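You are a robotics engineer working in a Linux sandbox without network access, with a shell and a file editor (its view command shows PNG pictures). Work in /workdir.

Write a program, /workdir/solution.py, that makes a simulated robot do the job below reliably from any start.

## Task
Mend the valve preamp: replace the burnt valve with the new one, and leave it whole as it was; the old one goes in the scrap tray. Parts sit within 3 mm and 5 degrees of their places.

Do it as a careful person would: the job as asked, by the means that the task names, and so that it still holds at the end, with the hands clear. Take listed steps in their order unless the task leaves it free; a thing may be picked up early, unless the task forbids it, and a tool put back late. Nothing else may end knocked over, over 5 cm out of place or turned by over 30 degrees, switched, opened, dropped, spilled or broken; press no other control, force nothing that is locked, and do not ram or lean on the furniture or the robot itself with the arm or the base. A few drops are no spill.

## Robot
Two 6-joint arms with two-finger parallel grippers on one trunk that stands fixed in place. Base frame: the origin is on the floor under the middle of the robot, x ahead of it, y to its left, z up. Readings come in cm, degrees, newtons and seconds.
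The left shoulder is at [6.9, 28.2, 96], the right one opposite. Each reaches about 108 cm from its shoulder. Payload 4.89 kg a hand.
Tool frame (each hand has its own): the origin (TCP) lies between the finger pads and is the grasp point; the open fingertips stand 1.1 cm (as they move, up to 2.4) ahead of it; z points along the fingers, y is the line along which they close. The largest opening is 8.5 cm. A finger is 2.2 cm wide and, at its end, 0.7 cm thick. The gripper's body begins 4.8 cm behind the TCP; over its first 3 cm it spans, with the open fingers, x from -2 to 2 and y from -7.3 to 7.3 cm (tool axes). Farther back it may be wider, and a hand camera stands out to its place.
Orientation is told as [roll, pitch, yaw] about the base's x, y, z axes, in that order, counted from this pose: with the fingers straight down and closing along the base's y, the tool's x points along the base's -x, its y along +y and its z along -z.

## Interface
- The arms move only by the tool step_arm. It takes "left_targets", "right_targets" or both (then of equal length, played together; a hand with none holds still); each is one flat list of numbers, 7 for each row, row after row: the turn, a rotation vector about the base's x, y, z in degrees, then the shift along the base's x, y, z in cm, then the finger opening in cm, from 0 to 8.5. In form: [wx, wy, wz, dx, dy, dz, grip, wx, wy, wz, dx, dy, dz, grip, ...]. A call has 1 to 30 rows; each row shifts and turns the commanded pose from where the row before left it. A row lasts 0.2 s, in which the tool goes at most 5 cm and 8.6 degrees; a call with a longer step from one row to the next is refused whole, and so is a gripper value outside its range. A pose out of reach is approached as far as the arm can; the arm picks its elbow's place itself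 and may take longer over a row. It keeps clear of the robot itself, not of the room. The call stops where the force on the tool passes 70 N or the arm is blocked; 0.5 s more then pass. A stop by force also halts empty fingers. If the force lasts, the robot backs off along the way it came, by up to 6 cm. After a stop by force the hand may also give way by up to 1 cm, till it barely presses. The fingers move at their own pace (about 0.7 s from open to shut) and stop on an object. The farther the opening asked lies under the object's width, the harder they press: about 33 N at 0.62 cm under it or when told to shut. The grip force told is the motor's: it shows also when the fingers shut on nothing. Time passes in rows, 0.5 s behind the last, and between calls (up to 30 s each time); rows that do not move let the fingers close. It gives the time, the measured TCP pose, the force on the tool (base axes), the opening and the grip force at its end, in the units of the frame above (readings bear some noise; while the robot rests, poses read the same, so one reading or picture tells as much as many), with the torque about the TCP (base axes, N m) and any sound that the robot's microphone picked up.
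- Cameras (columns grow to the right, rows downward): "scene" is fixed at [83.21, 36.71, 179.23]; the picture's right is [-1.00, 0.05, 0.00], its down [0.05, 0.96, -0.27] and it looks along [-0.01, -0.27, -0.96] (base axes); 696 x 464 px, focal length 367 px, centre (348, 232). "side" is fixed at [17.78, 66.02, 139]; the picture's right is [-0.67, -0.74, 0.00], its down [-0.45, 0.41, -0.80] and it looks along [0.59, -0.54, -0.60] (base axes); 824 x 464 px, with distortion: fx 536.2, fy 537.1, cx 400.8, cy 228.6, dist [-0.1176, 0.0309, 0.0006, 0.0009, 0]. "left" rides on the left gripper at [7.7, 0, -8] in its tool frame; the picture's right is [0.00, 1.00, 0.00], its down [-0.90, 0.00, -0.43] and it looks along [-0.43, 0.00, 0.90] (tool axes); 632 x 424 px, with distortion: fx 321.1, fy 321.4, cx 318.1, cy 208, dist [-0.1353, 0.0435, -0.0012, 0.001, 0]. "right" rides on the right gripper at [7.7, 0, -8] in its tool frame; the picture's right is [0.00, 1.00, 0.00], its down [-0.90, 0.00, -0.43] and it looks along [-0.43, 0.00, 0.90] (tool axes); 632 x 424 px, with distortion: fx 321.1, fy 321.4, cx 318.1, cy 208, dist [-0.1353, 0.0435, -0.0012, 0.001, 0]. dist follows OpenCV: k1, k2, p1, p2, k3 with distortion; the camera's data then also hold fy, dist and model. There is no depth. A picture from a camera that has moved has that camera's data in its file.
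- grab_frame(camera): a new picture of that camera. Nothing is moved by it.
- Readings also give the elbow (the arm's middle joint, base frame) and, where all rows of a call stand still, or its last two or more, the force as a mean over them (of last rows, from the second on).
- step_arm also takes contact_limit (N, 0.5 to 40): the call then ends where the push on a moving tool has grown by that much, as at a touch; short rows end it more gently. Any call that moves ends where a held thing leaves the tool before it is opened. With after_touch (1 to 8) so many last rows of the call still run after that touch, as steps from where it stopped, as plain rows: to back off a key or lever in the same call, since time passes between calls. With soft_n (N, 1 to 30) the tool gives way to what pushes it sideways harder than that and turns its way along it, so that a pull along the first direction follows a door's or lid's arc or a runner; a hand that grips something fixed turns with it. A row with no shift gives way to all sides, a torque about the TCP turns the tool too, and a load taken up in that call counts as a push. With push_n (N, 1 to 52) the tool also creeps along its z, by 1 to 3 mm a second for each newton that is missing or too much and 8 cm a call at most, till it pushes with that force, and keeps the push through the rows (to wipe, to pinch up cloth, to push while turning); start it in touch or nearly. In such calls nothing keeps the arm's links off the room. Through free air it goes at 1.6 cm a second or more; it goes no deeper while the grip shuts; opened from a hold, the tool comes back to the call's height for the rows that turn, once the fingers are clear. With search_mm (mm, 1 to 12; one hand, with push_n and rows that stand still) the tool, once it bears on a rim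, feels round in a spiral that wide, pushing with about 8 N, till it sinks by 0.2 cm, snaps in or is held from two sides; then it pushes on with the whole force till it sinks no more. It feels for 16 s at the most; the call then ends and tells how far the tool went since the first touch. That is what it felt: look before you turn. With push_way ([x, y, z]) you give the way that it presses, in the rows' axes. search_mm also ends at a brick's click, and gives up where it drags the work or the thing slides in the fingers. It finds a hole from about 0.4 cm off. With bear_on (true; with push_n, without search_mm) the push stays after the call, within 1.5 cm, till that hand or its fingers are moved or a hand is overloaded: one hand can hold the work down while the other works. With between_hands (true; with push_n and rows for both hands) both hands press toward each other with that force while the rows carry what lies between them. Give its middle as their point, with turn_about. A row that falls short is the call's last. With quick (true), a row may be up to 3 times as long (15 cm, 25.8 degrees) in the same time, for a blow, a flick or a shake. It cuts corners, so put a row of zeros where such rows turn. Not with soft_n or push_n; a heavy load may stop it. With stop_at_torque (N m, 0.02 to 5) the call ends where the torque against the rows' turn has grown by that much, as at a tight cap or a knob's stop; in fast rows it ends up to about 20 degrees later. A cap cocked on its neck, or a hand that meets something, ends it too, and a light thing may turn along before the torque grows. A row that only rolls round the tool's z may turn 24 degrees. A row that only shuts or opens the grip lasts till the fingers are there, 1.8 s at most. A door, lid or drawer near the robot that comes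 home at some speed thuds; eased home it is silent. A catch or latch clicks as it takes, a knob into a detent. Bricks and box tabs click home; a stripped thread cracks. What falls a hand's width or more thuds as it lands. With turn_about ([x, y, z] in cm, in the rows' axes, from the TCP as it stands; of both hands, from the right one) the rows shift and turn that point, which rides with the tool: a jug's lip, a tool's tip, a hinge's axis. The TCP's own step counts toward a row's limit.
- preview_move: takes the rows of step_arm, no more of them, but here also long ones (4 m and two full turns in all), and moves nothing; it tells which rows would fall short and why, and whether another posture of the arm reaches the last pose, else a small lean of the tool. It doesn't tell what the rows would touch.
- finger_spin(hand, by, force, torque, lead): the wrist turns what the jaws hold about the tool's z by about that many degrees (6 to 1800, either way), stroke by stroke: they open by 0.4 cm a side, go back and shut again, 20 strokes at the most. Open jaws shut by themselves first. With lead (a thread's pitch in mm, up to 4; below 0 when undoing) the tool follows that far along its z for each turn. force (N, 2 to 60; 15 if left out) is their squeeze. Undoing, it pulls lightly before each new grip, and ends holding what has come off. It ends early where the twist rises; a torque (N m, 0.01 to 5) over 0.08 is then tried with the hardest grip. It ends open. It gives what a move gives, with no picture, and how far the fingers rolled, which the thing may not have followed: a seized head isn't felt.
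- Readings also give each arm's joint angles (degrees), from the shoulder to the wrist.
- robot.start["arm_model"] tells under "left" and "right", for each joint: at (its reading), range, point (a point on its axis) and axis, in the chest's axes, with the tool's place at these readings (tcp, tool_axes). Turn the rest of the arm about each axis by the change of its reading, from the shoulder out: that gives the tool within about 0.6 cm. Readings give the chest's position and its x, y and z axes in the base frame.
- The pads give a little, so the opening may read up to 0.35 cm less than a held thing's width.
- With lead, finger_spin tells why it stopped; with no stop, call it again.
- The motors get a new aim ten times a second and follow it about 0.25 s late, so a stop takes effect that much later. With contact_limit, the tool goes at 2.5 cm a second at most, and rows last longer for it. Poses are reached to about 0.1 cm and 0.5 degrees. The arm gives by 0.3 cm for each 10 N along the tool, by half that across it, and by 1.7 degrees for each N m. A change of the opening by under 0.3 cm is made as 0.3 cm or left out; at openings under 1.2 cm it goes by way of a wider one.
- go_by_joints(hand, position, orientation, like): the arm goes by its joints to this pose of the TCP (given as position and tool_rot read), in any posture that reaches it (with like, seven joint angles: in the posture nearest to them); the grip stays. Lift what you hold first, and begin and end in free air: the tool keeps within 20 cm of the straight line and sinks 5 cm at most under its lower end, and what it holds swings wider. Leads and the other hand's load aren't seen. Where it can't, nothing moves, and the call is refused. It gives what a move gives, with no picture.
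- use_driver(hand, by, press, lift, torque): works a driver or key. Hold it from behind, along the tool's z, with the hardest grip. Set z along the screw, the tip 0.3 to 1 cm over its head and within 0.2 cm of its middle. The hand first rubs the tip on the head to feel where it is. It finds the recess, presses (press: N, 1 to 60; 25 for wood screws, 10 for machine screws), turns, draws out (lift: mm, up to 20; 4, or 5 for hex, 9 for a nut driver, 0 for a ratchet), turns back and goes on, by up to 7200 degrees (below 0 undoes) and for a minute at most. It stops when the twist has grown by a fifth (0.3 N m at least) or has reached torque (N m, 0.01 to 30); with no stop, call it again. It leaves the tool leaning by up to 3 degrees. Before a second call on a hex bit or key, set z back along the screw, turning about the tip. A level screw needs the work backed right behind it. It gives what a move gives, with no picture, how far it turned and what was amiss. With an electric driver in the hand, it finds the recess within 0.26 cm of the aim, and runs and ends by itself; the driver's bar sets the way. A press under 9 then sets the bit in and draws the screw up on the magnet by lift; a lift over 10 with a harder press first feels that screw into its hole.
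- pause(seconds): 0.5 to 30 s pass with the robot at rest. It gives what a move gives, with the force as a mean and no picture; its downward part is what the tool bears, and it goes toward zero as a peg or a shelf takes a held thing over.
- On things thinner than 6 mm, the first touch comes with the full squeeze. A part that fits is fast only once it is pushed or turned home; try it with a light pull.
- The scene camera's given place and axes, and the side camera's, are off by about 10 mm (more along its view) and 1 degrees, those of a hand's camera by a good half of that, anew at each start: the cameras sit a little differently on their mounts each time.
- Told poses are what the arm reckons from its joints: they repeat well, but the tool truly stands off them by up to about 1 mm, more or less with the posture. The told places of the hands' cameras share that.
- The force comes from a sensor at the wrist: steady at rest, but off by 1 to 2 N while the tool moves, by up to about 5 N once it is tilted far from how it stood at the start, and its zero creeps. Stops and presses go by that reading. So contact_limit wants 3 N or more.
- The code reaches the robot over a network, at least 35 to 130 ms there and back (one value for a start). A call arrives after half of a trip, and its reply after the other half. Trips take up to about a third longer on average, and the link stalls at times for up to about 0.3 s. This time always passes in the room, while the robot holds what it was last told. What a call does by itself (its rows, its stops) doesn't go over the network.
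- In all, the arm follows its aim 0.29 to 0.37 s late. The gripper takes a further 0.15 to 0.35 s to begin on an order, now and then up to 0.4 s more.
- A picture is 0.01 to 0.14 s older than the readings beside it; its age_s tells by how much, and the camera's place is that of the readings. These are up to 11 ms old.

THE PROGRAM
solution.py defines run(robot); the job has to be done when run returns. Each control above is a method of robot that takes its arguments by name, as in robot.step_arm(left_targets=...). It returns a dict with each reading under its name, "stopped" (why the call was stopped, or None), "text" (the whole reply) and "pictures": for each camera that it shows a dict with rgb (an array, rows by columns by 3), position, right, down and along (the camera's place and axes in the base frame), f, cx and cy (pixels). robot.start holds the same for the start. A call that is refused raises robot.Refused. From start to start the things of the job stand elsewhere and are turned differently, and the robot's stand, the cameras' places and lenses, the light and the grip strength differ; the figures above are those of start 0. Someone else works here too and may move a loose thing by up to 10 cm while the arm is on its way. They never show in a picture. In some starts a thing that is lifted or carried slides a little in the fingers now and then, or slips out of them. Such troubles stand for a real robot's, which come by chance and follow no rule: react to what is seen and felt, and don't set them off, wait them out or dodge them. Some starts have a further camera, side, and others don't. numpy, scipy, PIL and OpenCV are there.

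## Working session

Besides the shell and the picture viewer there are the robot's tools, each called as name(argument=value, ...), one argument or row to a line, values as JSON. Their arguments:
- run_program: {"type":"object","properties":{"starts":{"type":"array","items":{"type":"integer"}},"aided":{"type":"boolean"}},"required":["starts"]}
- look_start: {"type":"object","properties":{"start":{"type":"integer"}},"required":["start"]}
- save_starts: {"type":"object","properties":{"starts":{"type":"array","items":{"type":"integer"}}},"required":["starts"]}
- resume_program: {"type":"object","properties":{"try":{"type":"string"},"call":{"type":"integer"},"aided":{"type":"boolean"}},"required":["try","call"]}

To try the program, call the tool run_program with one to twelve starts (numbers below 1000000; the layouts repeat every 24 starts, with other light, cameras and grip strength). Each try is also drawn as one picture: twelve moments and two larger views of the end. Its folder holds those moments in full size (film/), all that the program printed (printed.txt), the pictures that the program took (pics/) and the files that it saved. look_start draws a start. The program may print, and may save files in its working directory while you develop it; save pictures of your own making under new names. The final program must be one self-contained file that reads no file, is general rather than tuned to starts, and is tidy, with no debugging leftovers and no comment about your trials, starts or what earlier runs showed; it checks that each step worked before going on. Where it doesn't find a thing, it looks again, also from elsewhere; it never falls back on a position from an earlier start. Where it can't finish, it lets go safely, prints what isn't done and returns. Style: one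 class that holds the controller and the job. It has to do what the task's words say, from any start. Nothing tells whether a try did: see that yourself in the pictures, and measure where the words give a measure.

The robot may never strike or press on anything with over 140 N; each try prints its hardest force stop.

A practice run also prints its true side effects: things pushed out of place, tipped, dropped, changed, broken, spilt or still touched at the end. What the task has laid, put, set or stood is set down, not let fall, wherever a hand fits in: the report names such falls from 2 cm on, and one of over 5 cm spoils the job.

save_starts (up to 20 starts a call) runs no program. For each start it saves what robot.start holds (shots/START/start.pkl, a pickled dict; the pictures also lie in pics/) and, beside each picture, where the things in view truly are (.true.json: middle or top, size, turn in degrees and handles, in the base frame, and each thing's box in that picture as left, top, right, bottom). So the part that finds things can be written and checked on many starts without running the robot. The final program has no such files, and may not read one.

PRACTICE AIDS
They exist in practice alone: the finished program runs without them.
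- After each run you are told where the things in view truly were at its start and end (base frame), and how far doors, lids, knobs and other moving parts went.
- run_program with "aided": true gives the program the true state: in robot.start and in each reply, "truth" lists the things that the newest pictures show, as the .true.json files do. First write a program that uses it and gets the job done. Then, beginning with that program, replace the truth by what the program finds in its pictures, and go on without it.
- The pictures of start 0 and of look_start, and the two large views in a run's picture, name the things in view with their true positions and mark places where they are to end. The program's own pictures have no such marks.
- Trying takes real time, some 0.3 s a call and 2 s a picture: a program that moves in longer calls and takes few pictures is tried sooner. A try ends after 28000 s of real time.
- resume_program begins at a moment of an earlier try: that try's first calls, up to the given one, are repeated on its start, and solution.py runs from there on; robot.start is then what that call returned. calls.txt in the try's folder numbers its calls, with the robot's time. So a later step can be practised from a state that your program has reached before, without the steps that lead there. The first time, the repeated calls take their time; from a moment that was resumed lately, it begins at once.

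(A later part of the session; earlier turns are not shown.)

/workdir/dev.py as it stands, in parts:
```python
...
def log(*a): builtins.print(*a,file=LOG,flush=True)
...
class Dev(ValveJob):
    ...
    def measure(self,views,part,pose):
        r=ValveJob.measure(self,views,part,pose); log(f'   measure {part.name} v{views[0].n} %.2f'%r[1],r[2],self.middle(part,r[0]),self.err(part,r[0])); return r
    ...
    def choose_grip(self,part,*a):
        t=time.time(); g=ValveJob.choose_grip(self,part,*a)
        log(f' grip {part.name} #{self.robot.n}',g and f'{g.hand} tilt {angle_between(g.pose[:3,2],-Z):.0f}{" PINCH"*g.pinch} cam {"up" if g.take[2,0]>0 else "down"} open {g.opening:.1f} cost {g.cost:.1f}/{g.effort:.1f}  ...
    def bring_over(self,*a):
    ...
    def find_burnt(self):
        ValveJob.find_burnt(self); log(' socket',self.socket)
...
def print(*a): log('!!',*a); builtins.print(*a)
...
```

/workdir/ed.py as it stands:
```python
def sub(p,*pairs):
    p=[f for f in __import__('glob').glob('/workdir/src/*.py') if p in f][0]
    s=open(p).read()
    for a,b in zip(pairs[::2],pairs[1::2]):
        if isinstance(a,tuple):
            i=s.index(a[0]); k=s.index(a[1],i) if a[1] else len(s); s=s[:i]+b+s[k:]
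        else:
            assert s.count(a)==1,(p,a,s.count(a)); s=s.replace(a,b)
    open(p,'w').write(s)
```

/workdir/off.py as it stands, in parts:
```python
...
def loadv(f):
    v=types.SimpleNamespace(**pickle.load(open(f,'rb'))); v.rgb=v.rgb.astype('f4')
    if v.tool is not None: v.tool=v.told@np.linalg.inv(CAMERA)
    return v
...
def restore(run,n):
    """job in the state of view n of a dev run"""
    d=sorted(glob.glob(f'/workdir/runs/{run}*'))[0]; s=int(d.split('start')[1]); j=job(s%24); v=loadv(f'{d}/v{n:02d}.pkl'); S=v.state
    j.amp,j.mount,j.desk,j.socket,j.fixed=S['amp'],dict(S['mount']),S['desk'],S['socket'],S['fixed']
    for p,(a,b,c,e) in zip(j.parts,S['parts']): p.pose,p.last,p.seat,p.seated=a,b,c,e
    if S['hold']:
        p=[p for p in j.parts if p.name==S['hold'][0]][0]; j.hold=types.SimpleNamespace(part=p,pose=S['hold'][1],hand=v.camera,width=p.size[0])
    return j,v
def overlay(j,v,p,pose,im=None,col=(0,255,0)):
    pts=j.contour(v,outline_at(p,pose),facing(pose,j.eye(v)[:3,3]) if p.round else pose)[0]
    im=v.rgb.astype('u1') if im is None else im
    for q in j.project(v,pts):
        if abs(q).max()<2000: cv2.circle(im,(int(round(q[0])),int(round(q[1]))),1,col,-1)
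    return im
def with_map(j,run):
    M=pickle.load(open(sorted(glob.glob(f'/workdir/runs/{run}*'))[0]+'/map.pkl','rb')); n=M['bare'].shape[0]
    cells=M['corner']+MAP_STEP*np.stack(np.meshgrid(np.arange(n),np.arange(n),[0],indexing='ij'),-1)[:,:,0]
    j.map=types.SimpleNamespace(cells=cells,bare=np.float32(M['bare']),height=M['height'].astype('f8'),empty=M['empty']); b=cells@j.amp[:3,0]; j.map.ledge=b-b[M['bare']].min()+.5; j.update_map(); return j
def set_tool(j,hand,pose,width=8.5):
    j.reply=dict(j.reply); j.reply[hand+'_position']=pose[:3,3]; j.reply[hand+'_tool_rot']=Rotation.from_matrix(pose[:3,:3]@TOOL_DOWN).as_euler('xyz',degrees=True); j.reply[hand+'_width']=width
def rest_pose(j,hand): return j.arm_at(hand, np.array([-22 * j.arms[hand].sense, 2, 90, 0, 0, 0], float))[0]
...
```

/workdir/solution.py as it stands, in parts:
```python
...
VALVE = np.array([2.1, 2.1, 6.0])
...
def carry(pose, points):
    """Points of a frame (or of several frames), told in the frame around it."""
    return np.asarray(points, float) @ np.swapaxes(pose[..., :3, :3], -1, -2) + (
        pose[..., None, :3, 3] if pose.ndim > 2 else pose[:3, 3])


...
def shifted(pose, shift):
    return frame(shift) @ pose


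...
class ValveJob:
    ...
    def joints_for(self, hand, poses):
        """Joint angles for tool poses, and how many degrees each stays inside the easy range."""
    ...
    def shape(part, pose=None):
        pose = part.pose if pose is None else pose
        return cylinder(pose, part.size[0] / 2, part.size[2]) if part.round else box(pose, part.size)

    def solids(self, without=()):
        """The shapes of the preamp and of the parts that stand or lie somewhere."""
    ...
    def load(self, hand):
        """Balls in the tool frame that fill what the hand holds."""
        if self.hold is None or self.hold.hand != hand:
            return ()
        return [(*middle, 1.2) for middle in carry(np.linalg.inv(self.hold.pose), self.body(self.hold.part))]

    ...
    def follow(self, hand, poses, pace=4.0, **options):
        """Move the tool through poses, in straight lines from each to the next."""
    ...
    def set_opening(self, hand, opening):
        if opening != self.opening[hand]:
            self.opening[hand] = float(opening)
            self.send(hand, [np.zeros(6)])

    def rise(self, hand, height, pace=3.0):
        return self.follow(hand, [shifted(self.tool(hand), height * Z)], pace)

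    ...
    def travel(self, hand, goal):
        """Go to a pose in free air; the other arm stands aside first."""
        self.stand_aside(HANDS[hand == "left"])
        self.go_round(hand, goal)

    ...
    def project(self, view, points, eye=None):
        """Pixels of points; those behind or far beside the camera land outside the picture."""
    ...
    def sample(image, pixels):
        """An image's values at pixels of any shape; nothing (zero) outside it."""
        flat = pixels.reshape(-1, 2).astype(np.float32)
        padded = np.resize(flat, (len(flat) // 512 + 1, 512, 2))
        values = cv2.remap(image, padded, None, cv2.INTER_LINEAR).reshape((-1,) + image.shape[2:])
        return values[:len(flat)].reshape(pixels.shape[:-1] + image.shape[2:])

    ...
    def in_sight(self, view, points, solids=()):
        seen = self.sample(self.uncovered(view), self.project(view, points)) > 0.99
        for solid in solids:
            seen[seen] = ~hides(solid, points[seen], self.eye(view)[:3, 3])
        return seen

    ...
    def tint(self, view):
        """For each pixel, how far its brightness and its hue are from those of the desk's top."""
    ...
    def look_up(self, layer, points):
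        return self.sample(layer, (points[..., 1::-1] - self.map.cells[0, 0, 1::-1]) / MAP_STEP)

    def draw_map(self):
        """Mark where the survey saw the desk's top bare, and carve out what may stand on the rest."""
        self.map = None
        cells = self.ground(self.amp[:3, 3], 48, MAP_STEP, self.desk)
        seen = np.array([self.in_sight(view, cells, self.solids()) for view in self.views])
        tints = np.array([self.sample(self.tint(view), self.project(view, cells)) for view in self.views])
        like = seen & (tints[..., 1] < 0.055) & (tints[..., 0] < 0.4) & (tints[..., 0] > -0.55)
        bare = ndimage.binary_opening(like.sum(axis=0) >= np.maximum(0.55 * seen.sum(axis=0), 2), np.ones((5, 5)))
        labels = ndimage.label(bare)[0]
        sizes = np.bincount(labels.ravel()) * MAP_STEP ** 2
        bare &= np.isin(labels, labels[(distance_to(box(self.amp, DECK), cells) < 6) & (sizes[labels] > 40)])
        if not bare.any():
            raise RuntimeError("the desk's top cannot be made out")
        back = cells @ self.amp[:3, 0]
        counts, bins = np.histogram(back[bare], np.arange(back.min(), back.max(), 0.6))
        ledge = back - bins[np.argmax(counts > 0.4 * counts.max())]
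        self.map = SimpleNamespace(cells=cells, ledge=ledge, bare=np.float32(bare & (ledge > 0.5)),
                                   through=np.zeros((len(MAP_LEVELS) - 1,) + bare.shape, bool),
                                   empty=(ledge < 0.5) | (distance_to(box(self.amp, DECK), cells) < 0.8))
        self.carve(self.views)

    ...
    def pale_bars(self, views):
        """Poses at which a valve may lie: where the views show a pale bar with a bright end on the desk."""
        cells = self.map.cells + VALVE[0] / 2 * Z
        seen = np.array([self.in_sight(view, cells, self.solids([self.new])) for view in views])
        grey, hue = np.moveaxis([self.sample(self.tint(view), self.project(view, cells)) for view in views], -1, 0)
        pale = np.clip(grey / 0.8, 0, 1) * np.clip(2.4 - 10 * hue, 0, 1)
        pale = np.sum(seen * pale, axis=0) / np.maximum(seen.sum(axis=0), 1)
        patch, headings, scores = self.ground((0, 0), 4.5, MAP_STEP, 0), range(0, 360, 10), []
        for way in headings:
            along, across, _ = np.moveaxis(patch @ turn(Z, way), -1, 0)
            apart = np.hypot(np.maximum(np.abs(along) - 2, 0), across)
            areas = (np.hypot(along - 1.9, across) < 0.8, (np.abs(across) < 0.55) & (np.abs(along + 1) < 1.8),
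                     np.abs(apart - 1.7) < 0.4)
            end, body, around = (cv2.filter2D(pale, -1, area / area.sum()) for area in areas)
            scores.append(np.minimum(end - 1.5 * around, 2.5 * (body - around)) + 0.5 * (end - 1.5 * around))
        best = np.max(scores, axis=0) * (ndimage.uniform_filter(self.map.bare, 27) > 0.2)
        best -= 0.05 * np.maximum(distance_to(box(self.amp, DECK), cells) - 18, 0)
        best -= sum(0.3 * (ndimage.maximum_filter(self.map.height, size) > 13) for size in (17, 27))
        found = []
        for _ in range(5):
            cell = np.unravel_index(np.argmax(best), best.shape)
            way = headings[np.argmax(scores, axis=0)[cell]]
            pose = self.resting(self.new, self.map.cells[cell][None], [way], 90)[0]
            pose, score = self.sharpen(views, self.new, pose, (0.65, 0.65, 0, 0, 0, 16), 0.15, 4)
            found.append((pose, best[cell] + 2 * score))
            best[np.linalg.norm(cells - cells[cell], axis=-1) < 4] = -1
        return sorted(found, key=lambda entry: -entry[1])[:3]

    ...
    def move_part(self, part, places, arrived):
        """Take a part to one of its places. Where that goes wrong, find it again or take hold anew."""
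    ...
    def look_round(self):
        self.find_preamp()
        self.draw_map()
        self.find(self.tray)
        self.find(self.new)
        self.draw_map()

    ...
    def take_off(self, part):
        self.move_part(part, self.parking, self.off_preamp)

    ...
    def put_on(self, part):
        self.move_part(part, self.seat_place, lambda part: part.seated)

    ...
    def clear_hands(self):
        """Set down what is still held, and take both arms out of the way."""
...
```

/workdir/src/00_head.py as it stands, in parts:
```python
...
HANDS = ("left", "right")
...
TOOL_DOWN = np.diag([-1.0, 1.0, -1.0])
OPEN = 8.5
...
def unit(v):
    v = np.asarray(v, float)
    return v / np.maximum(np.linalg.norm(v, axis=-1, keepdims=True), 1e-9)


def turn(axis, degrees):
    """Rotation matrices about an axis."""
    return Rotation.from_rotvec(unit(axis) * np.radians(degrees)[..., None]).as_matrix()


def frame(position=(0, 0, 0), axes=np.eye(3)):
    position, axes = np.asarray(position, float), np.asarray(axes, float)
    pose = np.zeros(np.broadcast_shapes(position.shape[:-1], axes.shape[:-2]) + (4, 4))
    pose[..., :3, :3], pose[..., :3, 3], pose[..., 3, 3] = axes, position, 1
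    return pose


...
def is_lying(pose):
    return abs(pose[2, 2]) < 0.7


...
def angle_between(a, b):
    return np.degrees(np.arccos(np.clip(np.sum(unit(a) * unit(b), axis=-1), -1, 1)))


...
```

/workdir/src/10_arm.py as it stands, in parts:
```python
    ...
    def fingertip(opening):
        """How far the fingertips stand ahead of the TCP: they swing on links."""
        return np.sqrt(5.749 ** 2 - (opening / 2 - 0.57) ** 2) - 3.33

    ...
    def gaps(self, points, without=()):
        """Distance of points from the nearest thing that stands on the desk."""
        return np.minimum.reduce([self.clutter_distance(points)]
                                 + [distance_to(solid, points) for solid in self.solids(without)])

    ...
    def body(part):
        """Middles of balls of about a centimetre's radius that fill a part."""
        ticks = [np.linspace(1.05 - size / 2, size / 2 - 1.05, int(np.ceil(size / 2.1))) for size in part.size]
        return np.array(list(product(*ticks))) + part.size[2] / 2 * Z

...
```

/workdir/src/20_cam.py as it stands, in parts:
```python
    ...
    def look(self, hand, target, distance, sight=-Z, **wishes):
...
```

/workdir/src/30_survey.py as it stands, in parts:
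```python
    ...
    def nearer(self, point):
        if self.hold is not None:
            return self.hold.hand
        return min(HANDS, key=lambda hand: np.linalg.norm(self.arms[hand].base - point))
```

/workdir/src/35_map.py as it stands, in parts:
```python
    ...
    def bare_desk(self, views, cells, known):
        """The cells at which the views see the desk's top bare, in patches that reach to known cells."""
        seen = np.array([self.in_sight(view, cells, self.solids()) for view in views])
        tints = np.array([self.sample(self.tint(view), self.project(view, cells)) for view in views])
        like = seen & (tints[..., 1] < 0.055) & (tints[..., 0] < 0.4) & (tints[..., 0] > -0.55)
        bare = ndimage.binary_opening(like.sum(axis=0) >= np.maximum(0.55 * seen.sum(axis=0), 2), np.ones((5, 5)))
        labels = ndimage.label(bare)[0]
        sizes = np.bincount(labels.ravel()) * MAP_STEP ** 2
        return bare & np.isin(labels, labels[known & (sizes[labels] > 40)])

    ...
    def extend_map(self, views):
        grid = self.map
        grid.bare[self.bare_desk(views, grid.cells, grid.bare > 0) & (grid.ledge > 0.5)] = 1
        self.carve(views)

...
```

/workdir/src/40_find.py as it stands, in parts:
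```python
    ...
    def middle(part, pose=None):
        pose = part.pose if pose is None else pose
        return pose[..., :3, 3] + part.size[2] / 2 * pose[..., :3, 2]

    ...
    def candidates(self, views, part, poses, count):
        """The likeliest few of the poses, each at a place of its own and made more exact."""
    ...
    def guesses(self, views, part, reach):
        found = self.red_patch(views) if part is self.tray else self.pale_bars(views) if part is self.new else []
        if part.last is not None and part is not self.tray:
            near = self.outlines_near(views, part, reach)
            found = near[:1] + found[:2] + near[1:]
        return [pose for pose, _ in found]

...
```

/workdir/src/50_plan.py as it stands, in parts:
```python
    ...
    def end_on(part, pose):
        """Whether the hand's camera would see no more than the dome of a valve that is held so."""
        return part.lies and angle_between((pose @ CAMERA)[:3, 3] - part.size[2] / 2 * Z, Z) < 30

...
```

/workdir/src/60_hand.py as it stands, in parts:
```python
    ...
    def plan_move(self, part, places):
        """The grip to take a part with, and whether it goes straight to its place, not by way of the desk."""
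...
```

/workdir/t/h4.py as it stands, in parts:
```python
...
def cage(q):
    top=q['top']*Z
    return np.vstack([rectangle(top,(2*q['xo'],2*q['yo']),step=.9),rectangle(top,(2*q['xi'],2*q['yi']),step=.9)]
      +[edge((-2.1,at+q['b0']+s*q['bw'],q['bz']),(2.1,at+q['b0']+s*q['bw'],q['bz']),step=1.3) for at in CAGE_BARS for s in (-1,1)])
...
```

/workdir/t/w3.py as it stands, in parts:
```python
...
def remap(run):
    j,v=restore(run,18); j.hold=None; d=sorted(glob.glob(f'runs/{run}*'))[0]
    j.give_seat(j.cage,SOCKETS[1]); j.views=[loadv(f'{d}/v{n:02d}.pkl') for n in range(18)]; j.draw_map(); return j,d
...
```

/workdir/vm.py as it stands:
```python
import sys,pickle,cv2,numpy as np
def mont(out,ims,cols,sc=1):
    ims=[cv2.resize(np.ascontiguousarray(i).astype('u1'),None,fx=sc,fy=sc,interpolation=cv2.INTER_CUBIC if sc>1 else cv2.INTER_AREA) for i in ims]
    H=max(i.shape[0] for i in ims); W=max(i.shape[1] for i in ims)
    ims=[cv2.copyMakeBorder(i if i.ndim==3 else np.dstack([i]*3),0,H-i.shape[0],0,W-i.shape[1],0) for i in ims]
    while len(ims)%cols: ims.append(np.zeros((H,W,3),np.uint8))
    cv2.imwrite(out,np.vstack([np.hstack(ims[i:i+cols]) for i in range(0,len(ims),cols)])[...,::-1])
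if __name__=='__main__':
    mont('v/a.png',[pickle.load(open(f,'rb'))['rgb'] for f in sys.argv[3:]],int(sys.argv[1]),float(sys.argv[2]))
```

View /workdir/v/a.png

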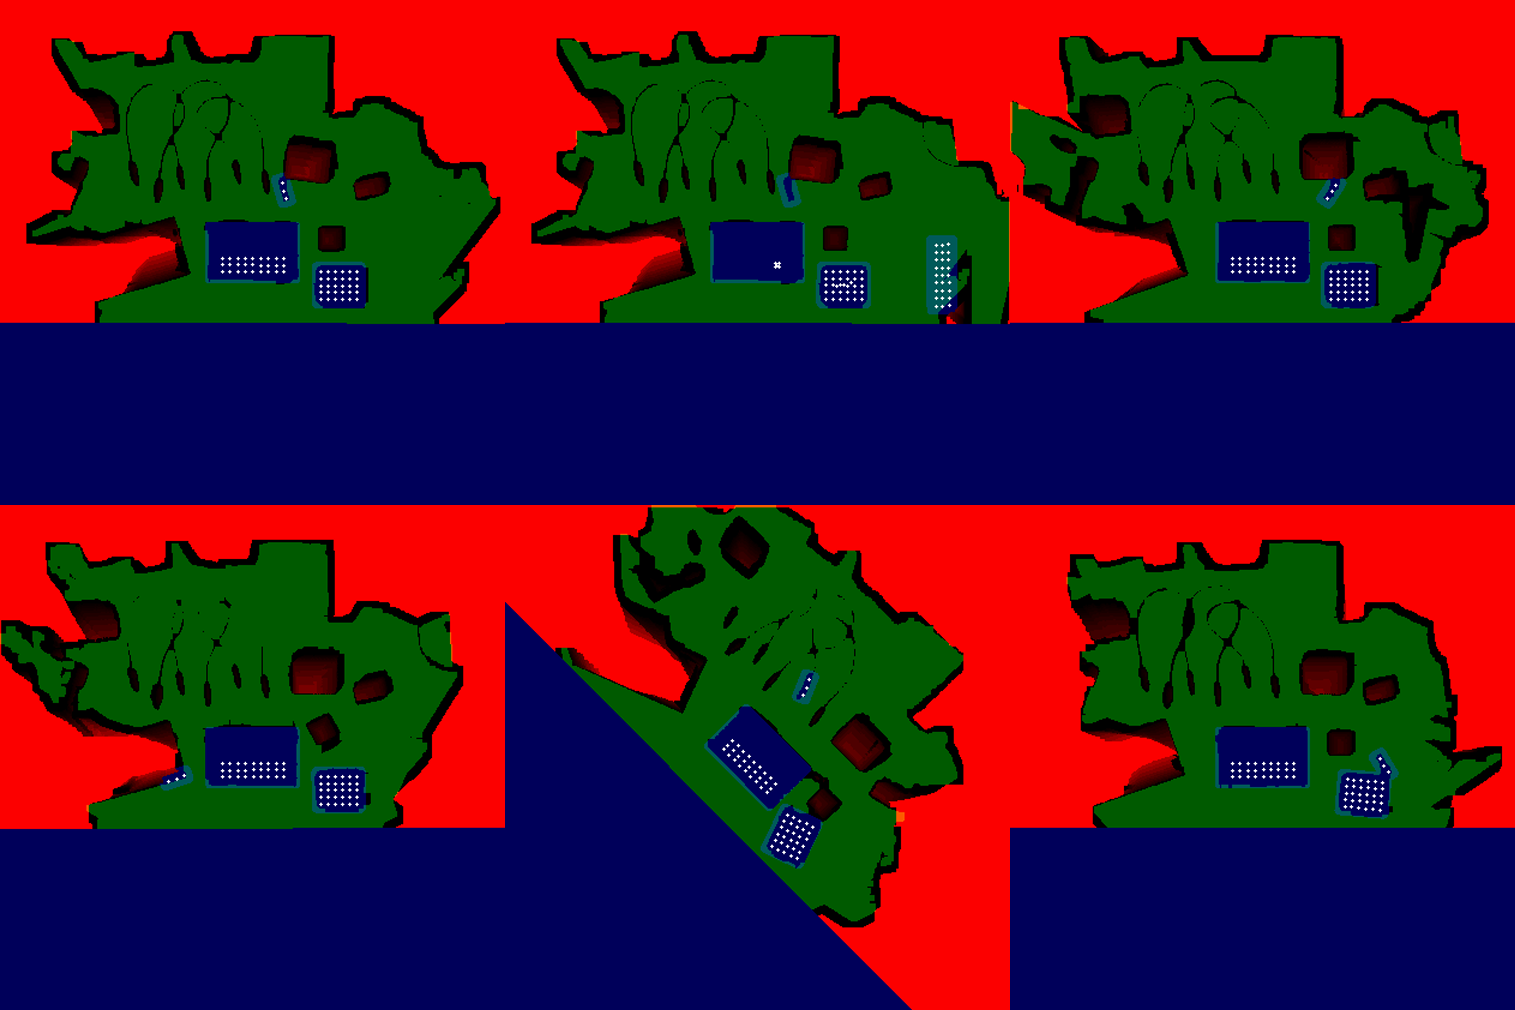

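```bash
cd /workdir && for f in $(grep -l 'slipped out' runs/0[12]*/log.txt); do echo "== $f: $(grep -B2 -A3 -m1 'slipped out' $f | grep -v '^ find' | cut -c1-125 | sed 's/^ *//' | head -5)"; done | head -60; ls -d runs/0{18,19,2[0-9]}_* | wc -l; grep -h 'not where it was\|has moved' runs/02[1-6]*/log.txt | sort | uniq -c
```

```text
== runs/017_start3/log.txt: #82 t172 l [82.23, 4.22, 82.43] [-0.3, 0.3, -45.0] F [0.0, -0.1, -1.0] w 2.88  heard: pop
#84 t179 l [74.03, 28.52, 88.62] [0.2, -0.2, 0.0] F [0.0, -0.1, -0.7] w 0.0 the held thing left the tool; the commanded
!! shield: it slipped out of the fingers
measure shield v22 0.52 False [75.17 26.79 74.29] err [ 0.17 -0.01 -0.01] tilt 0/0
grip burnt valve #99 left tilt 45 cam down open 3.7 cost 0.2 at [80.99  3.01 80.67] 0.6s
== runs/019_start48/log.txt: #68 t162 l [81.98, 14.0, 82.6] [-0.2, 0.0, -90.2] F [-0.2, -0.1, -1.7] w 5.2  heard: pop
#69 t163 l [81.95, 13.99, 89.84] [-0.3, 0.3, -90.2] F [0.7, 0.0, 0.4] w 1.84 the held thing left the tool; the commande
!! cage: it slipped out of the fingers
measure cage v22 0.52 False [81.89 14.06 79.63] err [-0.11  0.16 -0.17] tilt 0/0
grip cage #84 left tilt 0 cam down open 6.8 cost 0.0/0.5 at [81.89 14.06 81.68] 0.2s
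== runs/021_start3/log.txt: #210 t448 l [72.2, 10.53, 76.87] [0.0, 0.0, -90.2] F [0.1, 0.4, -0.2] w 5.2 
#213 t451 l [73.35, 10.42, 93.07] [-0.1, -0.1, -90.2] F [0.1, 0.4, -0.2] w 2.76 the held thing left the tool; the comma
!! cage: it slipped out of the fingers
measure cage v36 0.26 False [72.33 11.3  74.87] err [-1.17  0.4  -0.63] tilt 0/50
measure cage v38 0.23 True [72.67 10.16 74.81] err [-0.83 -0.74 -0.69] tilt 8/50
== runs/021_start58/log.txt: #234 t464 l [77.22, 5.69, 76.87] [0.1, -9.8, -90.2] F [-0.2, 0.5, 1.7] w 5.21 
#237 t468 l [78.57, 5.5, 93.16] [-0.2, -9.7, -90.1] F [0.1, 0.3, 0.6] w 3.0 the held thing left the tool; the commanded
!! cage: it slipped out of the fingers
measure cage v41 0.62 False [75.49  7.1  74.85] err [ 0.09 -0.   -0.05] tilt 0/0
grip cage #253 left tilt 10 cam up open 6.8 cost 0.1/0.7 at [75.46  7.45 76.86] 0.1s
== runs/021_start66/log.txt: #68 t165 l [82.03, 18.82, 82.71] [-0.1, -0.2, -90.4] F [0.4, -0.5, -2.2] w 5.2  heard: pop
#69 t166 l [82.05, 18.83, 89.91] [0.1, -0.2, -90.4] F [-0.2, -0.4, -0.7] w 3.84 the held thing left the tool; the comma
!! cage: it slipped out of the fingers
measure cage v22 0.58 False [82.03 18.96 79.7 ] err [ 0.03 -0.04 -0.1 ] tilt 0/0
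grip cage #85 left tilt 0 cam down open 6.8 cost 0.0/0.4 at [82.03 18.96 81.75] 0.3s
== runs/022_start75/log.txt: #236 t470 l [89.31, 25.67, 76.92] [-0.2, -0.3, 0.3] F [-0.5, -0.6, -0.4] w 5.2 
#239 t473 l [89.3, 25.7, 87.71] [-0.1, -0.3, 0.2] F [0.5, -0.7, -0.5] w 0.0 the held thing left the tool; the commanded
!! cage: it slipped out of the fingers
measure cage v41 0.66 False [89.34 25.69 74.89] err [ 0.04 -0.01 -0.01] tilt 0/0
measure cage v41 0.30 True [89.32 25.57 75.11] err [ 0.02 -0.13  0.21] tilt 64/0
== runs/025_start95/log.txt: #158 t371 l [96.54, 1.6, 74.55] [7.8, 16.2, -171.8] F [-0.2, 0.3, 1.1] w 2.07 
#160 t373 l [96.47, 1.57, 77.5] [7.8, 16.2, -171.8] F [0.1, -0.4, 0.4] w 0.0 the held thing left the tool; the commande
!! new valve: it slipped out of the fingers
measure new valve v36 0.49 True [97.21  0.58 72.59] err [-0.39  0.28  0.49] tilt 93/90
measure new valve v36 0.48 True [97.2   0.58 72.59] err [-0.4   0.28  0.49] tilt 93/90
72
     10 !! cage: it has moved
      4 !! cage: the cage is not where it was
      1 !! new valve: it has moved
      1 !! new valve: the new valve is not where it was
```

```bash
cd /workdir && cat > t/e14.py <<'EOF'
import sys; sys.path.insert(0,'.')
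from ed import sub
sub('50_plan',
('        grips = [SimpleNamespace(part=part, pose=pose, width=width, opening=width + play','    @staticmethod\n    def end_on'),
'''        # A cage that has tipped over is held between its top and its foot, to be stood on one end.
        for side, roll, tilt in () if part.round else product((90, -90), (90, -90), (30, -30, 45, -45)):
            axes = turn(Y, side) @ turn(Z, roll) @ turn(Y, tilt) @ TOOL_DOWN
            point = np.sign(side) * radius * X + length / 2 * Z + (1.9 - self.fingertip(length)) * axes[:, 2]
            ways.append((frame(point, axes), length, 6.0))
        grips = [SimpleNamespace(part=part, pose=pose, width=width, opening=min(width + play, OPEN),
                                 cost=cost + extra + 2.5 * self.end_on(part, pose))
                 for pose, width, cost in ways for play, extra in ((1.6, 0.0), (0.8, 1.6))]
        return sorted(grips, key=lambda grip: grip.cost)

''',
'usable = (tilt < 80) & (slope < 25)','usable = (tilt < 80) & (slope < (25 if grip.part.round else 50))',
'if 0.2 < grip.cost < 0.33]','if 0.14 < grip.cost < 0.33]',
('        What is laid down is laid so','        inland = '),'''        A valve or a fallen shield is laid, a tipped cage stood on end, so that it can go from there to its seat."""
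        cells, pose = self.map.cells, part.last if part.pose is None else part.pose
        lying = part.lies or is_lying(pose) and (part.round or abs(pose[2, 1]) < 0.7)
        attitudes = [(90 * lying, Y)] if part.round or not lying else [(90, X), (-90, X)]
''',
'''        poses, balls = self.resting(part, spots, ways, 90 * lying), self.body(part)
''','''        poses = np.concatenate([self.resting(part, spots, ways, *attitude) for attitude in attitudes])
        balls = self.body(part)
''')
sub('40_find',
'def resting(part, spots, headings, tilt=0):','def resting(part, spots, headings, tilt=0, about=Y):',
'@ turn(Y, tilt)\n        foot = np.abs(turn(Y, tilt)[2])','@ turn(about, tilt)\n        foot = np.abs(turn(about, tilt)[2])',
'''        if part.seat is not None:
            found +=''','''        if part.seat is not None:
            found +=''',
'''        spots, found = spots[self.gaps(spots + 1.1 * Z) > 0.2], []
''','''        spots, found = spots[self.gaps(spots + 1.1 * Z) > 0.2], self.candidates(views, part, part.last[None], 1)
''',
('        for reach, distance, way in ((12, 29, Y)','            self.extend_map(views)\n            if self.examine'),'''        for reach, distance in ((12, 29), (16, 34), (24, 42)):
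            self.search_way = turn(Z, 70) @ self.search_way
            views = [self.look(self.nearer(middle), middle, distance, side * self.search_way - Z)
                     for side in (0.35, 0, -0.35)]
''')
sub('00_head','        self.views = []\n','        self.views = []\n        self.search_way = X\n')
sub('60_hand','        way = -take[:3, 2] if grip.pinch else Z\n','        way = unit(Z - take[2, 1] * take[:3, 1])\n')
EOF
python3 t/e14.py; sed -i 's/{" PINCH"\*g.pinch}/{" WIDE"*(g.width>7)}/' dev.py
cat > t/w4.py <<'EOF'
from off import *
sys.path.insert(0,'t'); from w3 import remap
# leaning cage of run 021 start 3: guesses, measure, plan
j,v=restore('021_start3',36); with_map(j,'021_start3'); d='runs/021_start3'
j.cage.pose=None
for h in HANDS: set_tool(j,h,rest_pose(j,h))
V=[loadv(f'{d}/v{n}.pkl') for n in (33,34,35)]; C=[loadv(f'{d}/v{n}.pkl') for n in (36,37)]
t=time.time(); G=j.guesses(V,j.cage,12); print(time.time()-t)
R=[j.measure(C,j.cage,g) for g in G]
for p,s,a in R: print(j.middle(j.cage,p),angle_between(p[:3,2],Z),s,a)
j.cage.pose,_,j.cage.askew=max(R,key=lambda r:r[1])
mont('v/a.png',[overlay(j,c,j.cage,j.cage.pose) for c in C],2,1)
t=time.time(); g,direct=j.plan_move(j.cage,j.seat_place); print(g.hand,g.width,g.effort,direct,angle_between(g.take[:3,2],-Z),time.time()-t)
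for g in j.grips(j.cage)[-32::8]: print(g.pose[:3].T.ravel(),g.opening)
EOF
./py t/w4.py
```

```text
4.191055774688721
[72.33 11.32 74.87] 0.0 0.25919869542121887 False
[73.7  10.94 75.48] 50.784395515922284 0.34865806996822357 True
[74.67 11.3  74.71] 65.4340077280838 0.274185623973608 True
[74.22 11.47 73.29] 95.87361030348767 0.2075845543295145 True
right 7.8 16.435818301785144 False 56.64432717185987 0.5507769584655762
[ 0.5  -0.87  0.   -0.    0.    1.   -0.87 -0.5  -0.    2.13 -0.27  3.9 ] 8.5
[-0.5  -0.87 -0.   -0.    0.   -1.    0.87 -0.5  -0.   -2.13 -0.27  3.9 ] 8.5
[ 0.5  -0.87  0.   -0.    0.    1.   -0.87 -0.5  -0.    2.13 -0.27  3.9 ] 8.5
[-0.5  -0.87 -0.   -0.    0.   -1.    0.87 -0.5  -0.   -2.13 -0.27  3.9 ] 8.5
```

View /workdir/v/a.png

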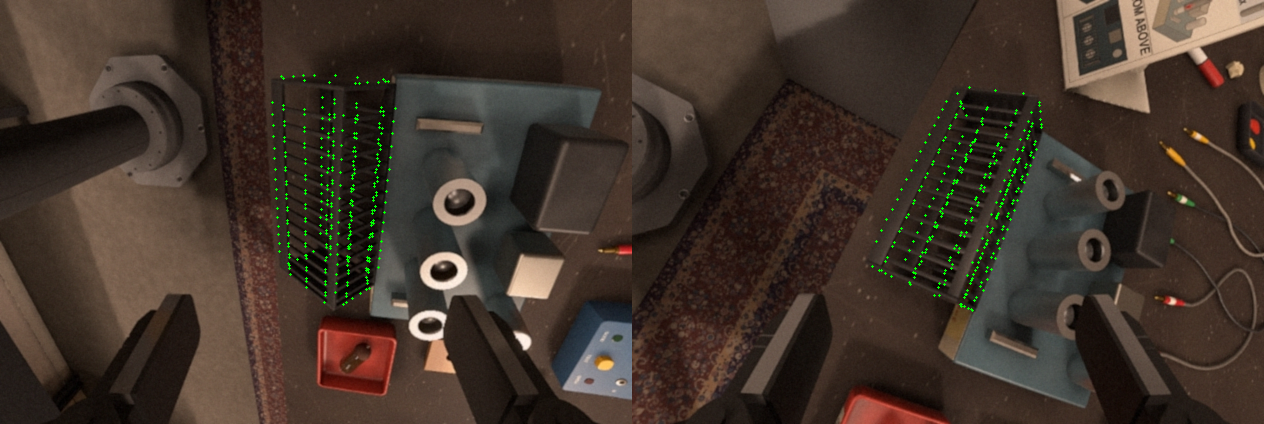

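```bash
cd /workdir && cat > t/tip.py <<'EOF'


def tip_run(j):
    j.look_round(); c=j.cage
    lean=int(j.robot.start['left_position'][0]*100)%2
    if lean:
        P=(j.amp@frame((-14.2,0,0)))[None]
        j.move_part(c,lambda p:(P,np.zeros(1)),j.off_preamp)
    else: j.take_off(c)
    j.find_burnt(); j.shield.pose=j.amp@j.shield.seat
    side=1 if lean else max((1,-1),key=lambda s:j.gaps(carry(c.pose,[(s*8,y,1) for y in (-8,0,8)]),[c]).min()+.3*min(j.look_up(np.float32(j.map.ledge),carry(c.pose,[(s*11,0,0)]))[0],3))
    hand=j.nearer(j.middle(c))
    T=[c.pose@frame((-side*5,0,7.0+2.4),turn(Z,s)@TOOL_DOWN) for s in (90,270)]
    T=max(T,key=lambda t:j.joints_for(hand,t)[1])
    j.set_opening(hand,0); j.travel(hand,shifted(T,4*Z)); j.follow(hand,[T]); j.follow(hand,[shifted(T,side*7.0*c.pose[:3,0])],pace=.4); j.rise(hand,8)
    log('TIPPED lean',lean); c.last,c.pose=c.pose,None
    j.put_on(c); j.clear_hands()
Dev.run=tip_run
EOF
cat src/*.py dev.py t/tip.py > solution.py; for s in 0 1 2 3 4 5 6 21; do ./py -c "
import pickle;r=pickle.load(open('shots/$s/start.pkl','rb'));print($s,int(r['left_position'][0]*100)%2,end='; ')"; done
```

```text
0 0; 1 0; 2 1; 3 1; 4 1; 5 1; 6 0; 21 1; 
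```

run_program(
  starts=[0,2,4,6],
  aided=true,
)

```text
start 0: the program ran to its end; ended at 128 s after 57 calls; force stops 0; side effects: none; picture: runs/027_start0/film.png
truly, at the start (base frame, cm): clear valve middle [82.0, 18.8, 79.0], turned -90.0 degrees; clear valve middle [82.0, 14.0, 79.0], turned -90.0 degrees; new valve middle [100.3, -3.2, 72.0], turned 148.0 degrees; valve shield middle [82.0, 18.8, 79.1], turned -90.0 degrees; valve shield middle [82.0, 14.0, 79.1], turned -90.0 degrees; valve shield middle [82.0, 9.2, 79.1], turned -90.0 degrees; valve cage middle [82.0, 14.0, 79.7], turned -90.0 degrees; burnt valve middle [82.0, 9.2, 79.0], turned -90.0 degrees; scrap tray top [77.0, -7.5, 71.4], turned -90.0 degrees; leaflet middle [81.4, 48.9, 80.4], turned -70.0 degrees; valve preamp middle [85.0, 14.0, 75.9], turned -90.0 degrees; scrap tray middle [77.0, -7.5, 72.3], turned -90.0 degrees
truly, at the end (base frame, cm): clear valve middle [82.0, 18.8, 79.0], turned -90.0 degrees; clear valve middle [82.0, 14.0, 79.0], turned -90.0 degrees; new valve middle [100.3, -3.2, 72.0], turned 148.0 degrees; valve shield middle [82.0, 18.8, 79.1], turned -90.0 degrees; valve shield middle [82.0, 14.0, 79.1], turned -90.0 degrees; valve shield middle [82.0, 9.2, 79.1], turned -90.0 degrees; valve cage middle [82.0, 14.0, 79.7], turned -90.0 degrees; burnt valve middle [82.0, 9.2, 79.0], turned -90.0 degrees; scrap tray top [77.0, -7.5, 71.4], turned -90.0 degrees; test button middle [105.8, -1.6, 74.6], slid to -0.0 (shut 0.0, open 0.2); felt cleaning block middle [101.0, -15.0, 72.6], turned -78.0 degrees; valve holder middle [88.5, -5.5, 71.7], turned -90.0 degrees; cord tester middle [107.6, -1.6, 72.6], turned -89.0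 degrees; plain spare plug middle [102.9, 10.8, 71.4], turned -82.0 degrees; scrap tray middle [77.0, -7.5, 72.3], turned -90.0 degrees; valve preamp middle [85.0, 14.0, 75.9], turned -90.0 degrees
truly, parts that move: test button slides from 0 (shut) to 2 (open) mm: -0 at the start, -0 to -0 on the way, -0 at the end
CRASH

start 2: the program ran to its end; ended at 130 s after 56 calls; force stops 0; side effects: none; picture: runs/027_start2/film.png
truly, at the start (base frame, cm): clear valve middle [82.0, 13.8, 79.0], turned -90.0 degrees; clear valve middle [82.0, 9.0, 79.0], turned -90.0 degrees; new valve middle [93.2, -13.2, 72.0], turned -61.0 degrees; valve shield middle [82.0, 13.8, 79.1], turned -90.0 degrees; valve shield middle [82.0, 9.0, 79.1], turned -90.0 degrees; valve shield middle [82.0, 4.2, 79.1], turned -90.0 degrees; valve cage middle [82.0, 9.0, 79.7], turned -90.0 degrees; burnt valve middle [82.0, 4.2, 79.0], turned -90.0 degrees; scrap tray top [77.0, -12.5, 71.4], turned -90.0 degrees; scrap tray middle [77.0, -12.5, 72.3], turned -90.0 degrees
truly, at the end (base frame, cm): clear valve middle [82.0, 13.8, 79.0], turned -90.0 degrees; clear valve middle [82.0, 9.0, 79.0], turned -90.0 degrees; new valve middle [93.2, -13.2, 72.0], turned -61.0 degrees; valve shield middle [82.0, 13.8, 79.1], turned -90.0 degrees; valve shield middle [82.0, 9.0, 79.1], turned -90.0 degrees; valve shield middle [82.0, 4.2, 79.1], turned -90.0 degrees; valve cage middle [82.0, 9.0, 79.7], turned -90.0 degrees; burnt valve middle [82.0, 4.2, 79.0], turned -90.0 degrees; scrap tray top [77.0, -12.5, 71.4], turned -90.0 degrees; valve holder middle [88.2, -16.5, 71.7], turned -95.0 degrees; test button middle [103.2, -6.5, 74.6], slid to -0.0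 (shut 0.0, open 0.2); felt cleaning block middle [101.0, -20.0, 72.6], turned -78.0 degrees; cord tester middle [105.0, -6.5, 72.6], turned -90.0 degrees; scrap tray middle [77.0, -12.5, 72.3], turned -90.0 degrees; plain spare plug middle [102.9, 5.8, 71.4], turned -82.0 degrees; valve preamp middle [85.0, 9.0, 75.9], turned -90.0 degrees
truly, parts that move: test button slides from 0 (shut) to 2 (open) mm: -0 at the start, -0 to -0 on the way, -0 at the end
CRASH

start 4: the program ran to its end; ended at 207 s after 89 calls; force stops 0; side effects: none; picture: runs/027_start4/film.png
truly, at the start (base frame, cm): clear valve middle [47.0, 13.8, 79.0], turned -90.0 degrees; clear valve middle [47.0, 9.0, 79.0], turned -90.0 degrees; new valve middle [65.5, 1.2, 72.0], turned -165.0 degrees; valve shield middle [47.0, 13.8, 79.1], turned -90.0 degrees; valve shield middle [47.0, 9.0, 79.1], turned -90.0 degrees; valve shield middle [47.0, 4.2, 79.1], turned -90.0 degrees; valve cage middle [47.0, 9.0, 79.7], turned -90.0 degrees; burnt valve middle [47.0, 4.2, 79.0], turned -90.0 degrees; scrap tray top [42.0, -12.5, 71.4], turned -90.0 degrees; leaflet middle [47.5, 40.6, 80.4], turned -73.0 degrees; felt cleaning block middle [66.0, -20.0, 72.6], turned -78.0 degrees; test button middle [70.3, -4.6, 74.6], slid to -0.0 (shut 0.0, open 0.2); valve holder middle [53.5, -10.5, 71.7], turned -90.0 degrees; plain spare plug middle [65.7, 32.3, 71.4], turned -96.0 degrees; cord tester middle [72.1, -4.8, 72.6], turned -97.0 degrees; banded spare plug middle [69.9, 38.4, 71.4], turned -78.0 degrees
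truly, at the end (base frame, cm): clear valve middle [47.0, 13.8, 79.0], turned -90.0 degrees; clear valve middle [47.0, 9.0, 79.0], turned -90.0 degrees; new valve middle [61.6, -3.0, 72.1], turned 130.0 degrees; valve shield middle [47.0, 13.8, 79.1], turned -90.0 degrees; valve shield middle [47.0, 9.0, 79.1], turned -90.0 degrees; valve shield middle [47.0, 4.2, 79.1], turned -90.0 degrees; valve cage middle [47.0, 9.0, 79.7], turned -90.0 degrees; burnt valve middle [47.0, 4.2, 79.0], turned -90.0 degrees; scrap tray top [42.0, -12.5, 71.4], turned -90.0 degrees; test button middle [70.3, -4.6, 74.6], slid to -0.0 (shut 0.0, open 0.2); cord tester middle [72.1, -4.8, 72.6], turned -97.0 degrees; plain spare plug middle [67.9, 5.8, 71.4], turned -82.0 degrees; valve holder middle [53.5, -10.5, 71.7], turned -90.0 degrees; felt cleaning block middle [66.0, -20.0, 72.6], turned -78.0 degrees; valve preamp middle [50.0, 9.0, 75.9], turned -90.0 degrees; banded spare plug middle [70.4, 12.9, 71.4], turned -78.0 degrees
truly, parts that move: test button slides from 0 (shut) to 2 (open) mm: -0 at the start, -0 to -0 on the way, -0 at the end; low c piano key turns from 0 (shut) to 4 (open) degrees: -0 at the start, -0 to -0 on the way, -0 at the end; low d piano key turns from 0 (shut) to 4 (open) degrees: -0 at the start, -0 to -0 on the way, -0 at the end; low c sharp piano key turns from 0 (shut) to 4 (open) degrees: -0 at the start, -0 to -0 on the way, -0 at the end; low d sharp piano key turns from 0 (shut) to 4 (open) degrees: -0 at the start, -0 to -0 on the way, -0 at the end; low e piano key turns from 0 (shut) to 4 (open) degrees: -0 at the start, -0 to -0 on the way, -0 at the end; low f piano key turns from 0 (shut) to 4 (open) degrees: -0 at the start, -0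 to -0 on the way, -0 at the end
CRASH

start 6: the program ran to its end; ended at 166 s after 65 calls; force stops 0; side effects: none; picture: runs/027_start6/film.png
truly, at the start (base frame, cm): clear valve middle [77.0, 8.8, 79.0], turned -90.0 degrees; clear valve middle [77.0, 4.0, 79.0], turned -90.0 degrees; new valve middle [78.0, -26.3, 72.0], turned -148.0 degrees; valve shield middle [77.0, 8.8, 79.1], turned -90.0 degrees; valve shield middle [77.0, 4.0, 79.1], turned -90.0 degrees; valve shield middle [77.0, -0.8, 79.1], turned -90.0 degrees; valve cage middle [77.0, 4.0, 79.7], turned -90.0 degrees; burnt valve middle [77.0, -0.8, 79.0], turned -90.0 degrees; scrap tray top [70.9, -21.2, 71.4], turned -95.0 degrees; leaflet middle [77.8, 39.8, 80.4], turned -71.0 degrees; scrap tray middle [70.9, -21.2, 72.3], turned -95.0 degrees
truly, at the end (base frame, cm): clear valve middle [77.0, 8.8, 79.0], turned -90.0 degrees; clear valve middle [77.0, 4.0, 79.0], turned -90.0 degrees; new valve middle [78.0, -26.3, 72.0], turned -148.0 degrees; valve shield middle [77.0, 8.8, 79.1], turned -90.0 degrees; valve shield middle [77.0, 4.0, 79.1], turned -90.0 degrees; valve shield middle [77.0, -0.8, 79.1], turned -90.0 degrees; valve cage middle [77.0, 4.0, 79.7], turned -90.0 degrees; burnt valve middle [77.0, -0.8, 79.0], turned -90.0 degrees; scrap tray top [70.9, -21.2, 71.4], turned -95.0 degrees; valve holder middle [83.5, -15.5, 71.7], turned -90.0 degrees; scrap tray middle [70.9, -21.2, 72.3], turned -95.0 degrees; felt cleaning block middle [96.0, -25.0, 72.6], turned -78.0 degrees; test button middle [98.2, -11.5, 74.6], slid to -0.0 (shut 0.0, open 0.2); cord tester middle [100.0, -11.5, 72.6], turned -90.0 degrees; valve preamp middle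 [80.0, 4.0, 75.9], turned -90.0 degrees; plain spare plug middle [97.9, 0.8, 71.4], turned -82.0 degrees
truly, parts that move: test button slides from 0 (shut) to 2 (open) mm: -0 at the start, -0 to -0 on the way, -0 at the end; ctrl key slides from 0 (shut) to 2 (open) mm: -0 at the start, -0 to -0 on the way, -0 at the end
CRASH
```

```bash
cd /workdir && tail -12 runs/027_start0/log.txt | cut -c1-160; grep -v '^      #' runs/027_start4/log.txt | head -20| cut -c1-140
```

```text
  File "solution.py", line 1499, in move_part
    grip, direct = self.plan_move(part, places)
                   ~~~~~~~~~~~~~~^^^^^^^^^^^^^^
  File "solution.py", line 1478, in plan_move
    direct = None if to_seat and part.askew else self.choose_grip(part, places, rise)
                                                 ~~~~~~~~~~~~~~~~^^^^^^^^^^^^^^^^^^^^
  File "solution.py", line 1618, in choose_grip
    log(f' grip {part.name} #{self.robot.n}',g and f'{g.hand} tilt {angle_between(g.pose[:3,2],-Z):.0f}{" WIDE"*(g.width>7)} cam {"up" if g.take[2,0]>0 else "do
                                                                                                        ~~~~~~~^^~~~~~~~~~~
TypeError: can't multiply sequence by non-int of type 'numpy.bool'

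end t 127.5 calls 57 MB 405
calibrate 0.89 [50.1   9.04 70.96] 0.1
 find scrap tray #44
   measure scrap tray v14 0.85 False [ 42.14 -12.49  72.26] err [ 0.14  0.01 -0.04] tilt 0/0
 find new valve #50
   measure new valve v16 0.10 False [65.52 -0.08 72.01] err [ 3.92  2.92 -0.09] tilt 90/90
   measure new valve v18 0.18 False [42.96 35.32 72.01] err [-18.64  38.32  -0.09] tilt 90/90
   measure new valve v20 0.19 False [57.43 30.75 72.01] err [-4.17 33.75 -0.09] tilt 90/90
   measure new valve v25 0.40 False [61.84 -2.85 72.01] err [ 0.24  0.15 -0.09] tilt 90/90
Traceback (most recent call last):
  File "solution.py", line 1630, in run
    try: j.run()
         ~~~~~^^
  File "solution.py", line 1640, in tip_run
    j.move_part(c,lambda p:(P,np.zeros(1)),j.off_preamp)
    ~~~~~~~~~~~^^^^^^^^^^^^^^^^^^^^^^^^^^^^^^^^^^^^^^^^^
  File "solution.py", line 1499, in move_part
    grip, direct = self.plan_move(part, places)
                   ~~~~~~~~~~~~~~^^^^^^^^^^^^^^
  File "solution.py", line 1478, in plan_move
    direct = None if to_seat and part.askew else self.choose_grip(part, places, rise)
```

```bash
cd /workdir && sed -i 's/" WIDE"\*(g.width>7)/" WIDE"*bool(g.width>7)/' dev.py && cat > t/e15.py <<'EOF'
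import sys; sys.path.insert(0,'.')
from ed import sub
sub('35_map',
('        seen = np.array([self.in_sight(view, cells, self.solids()) for view in views])','        labels = ndimage'),
'''        sightings, votes = np.zeros((2,) + known.shape)
        for view in views:
            seen = self.in_sight(view, cells, self.solids())
            grey, hue = self.sample(self.tint(view), self.project(view, cells[seen])).T
            sightings += seen
            votes[seen] += (hue < 0.055) & (grey < 0.4) & (grey > -0.55)
        bare = ndimage.binary_opening(votes >= np.maximum(0.55 * sightings, 2), np.ones((5, 5)))
''')
sub('40_find',
('        cells = self.map.cells + VALVE[0] / 2 * Z','        patch, headings'),
'''        cells = self.map.cells + VALVE[0] / 2 * Z
        sightings, pale = np.zeros((2,) + cells.shape[:2], np.float32)
        for view in views:
            seen = self.in_sight(view, cells, self.solids([self.new]))
            grey, hue = self.sample(self.tint(view), self.project(view, cells[seen])).T
            sightings += seen
            pale[seen] += np.clip(grey / 0.8, 0, 1) * np.clip(2.4 - 10 * hue, 0, 1)
        pale /= np.maximum(sightings, 1)
''')
EOF
python3 t/e15.py; ./py -c "
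from off import *
sys.path.insert(0,'t'); from w3 import remap
t=time.time(); j,d=remap('026_start100'); print(time.time()-t); P=j.new.pose; j.new.pose=None; j.views=j.views[:16]; j.draw_map()
t=time.time(); print([(j.middle(j.new,p),s) for p,s in j.pale_bars(j.views)],j.middle(j.new,P),time.time()-t)
print(j.sample(np.zeros((5,5,2),'f4'),np.zeros((0,2))).shape)
import resource; print(resource.getrusage(0).ru_maxrss/1e3)"; cat src/*.py dev.py t/tip.py > solution.py
```

```text
6.279477596282959
[(array([65.91,  1.27, 72.03]), np.float64(1.5563538510065813)), (array([45.21, 27.97, 72.03]), np.float64(0.9746064372981588)), (array([43.56, 31.27, 72.03]), np.float64(0.7446512857621366))] [65.75  1.32 72.03] 4.442368268966675
(0, 2)
272.488
```

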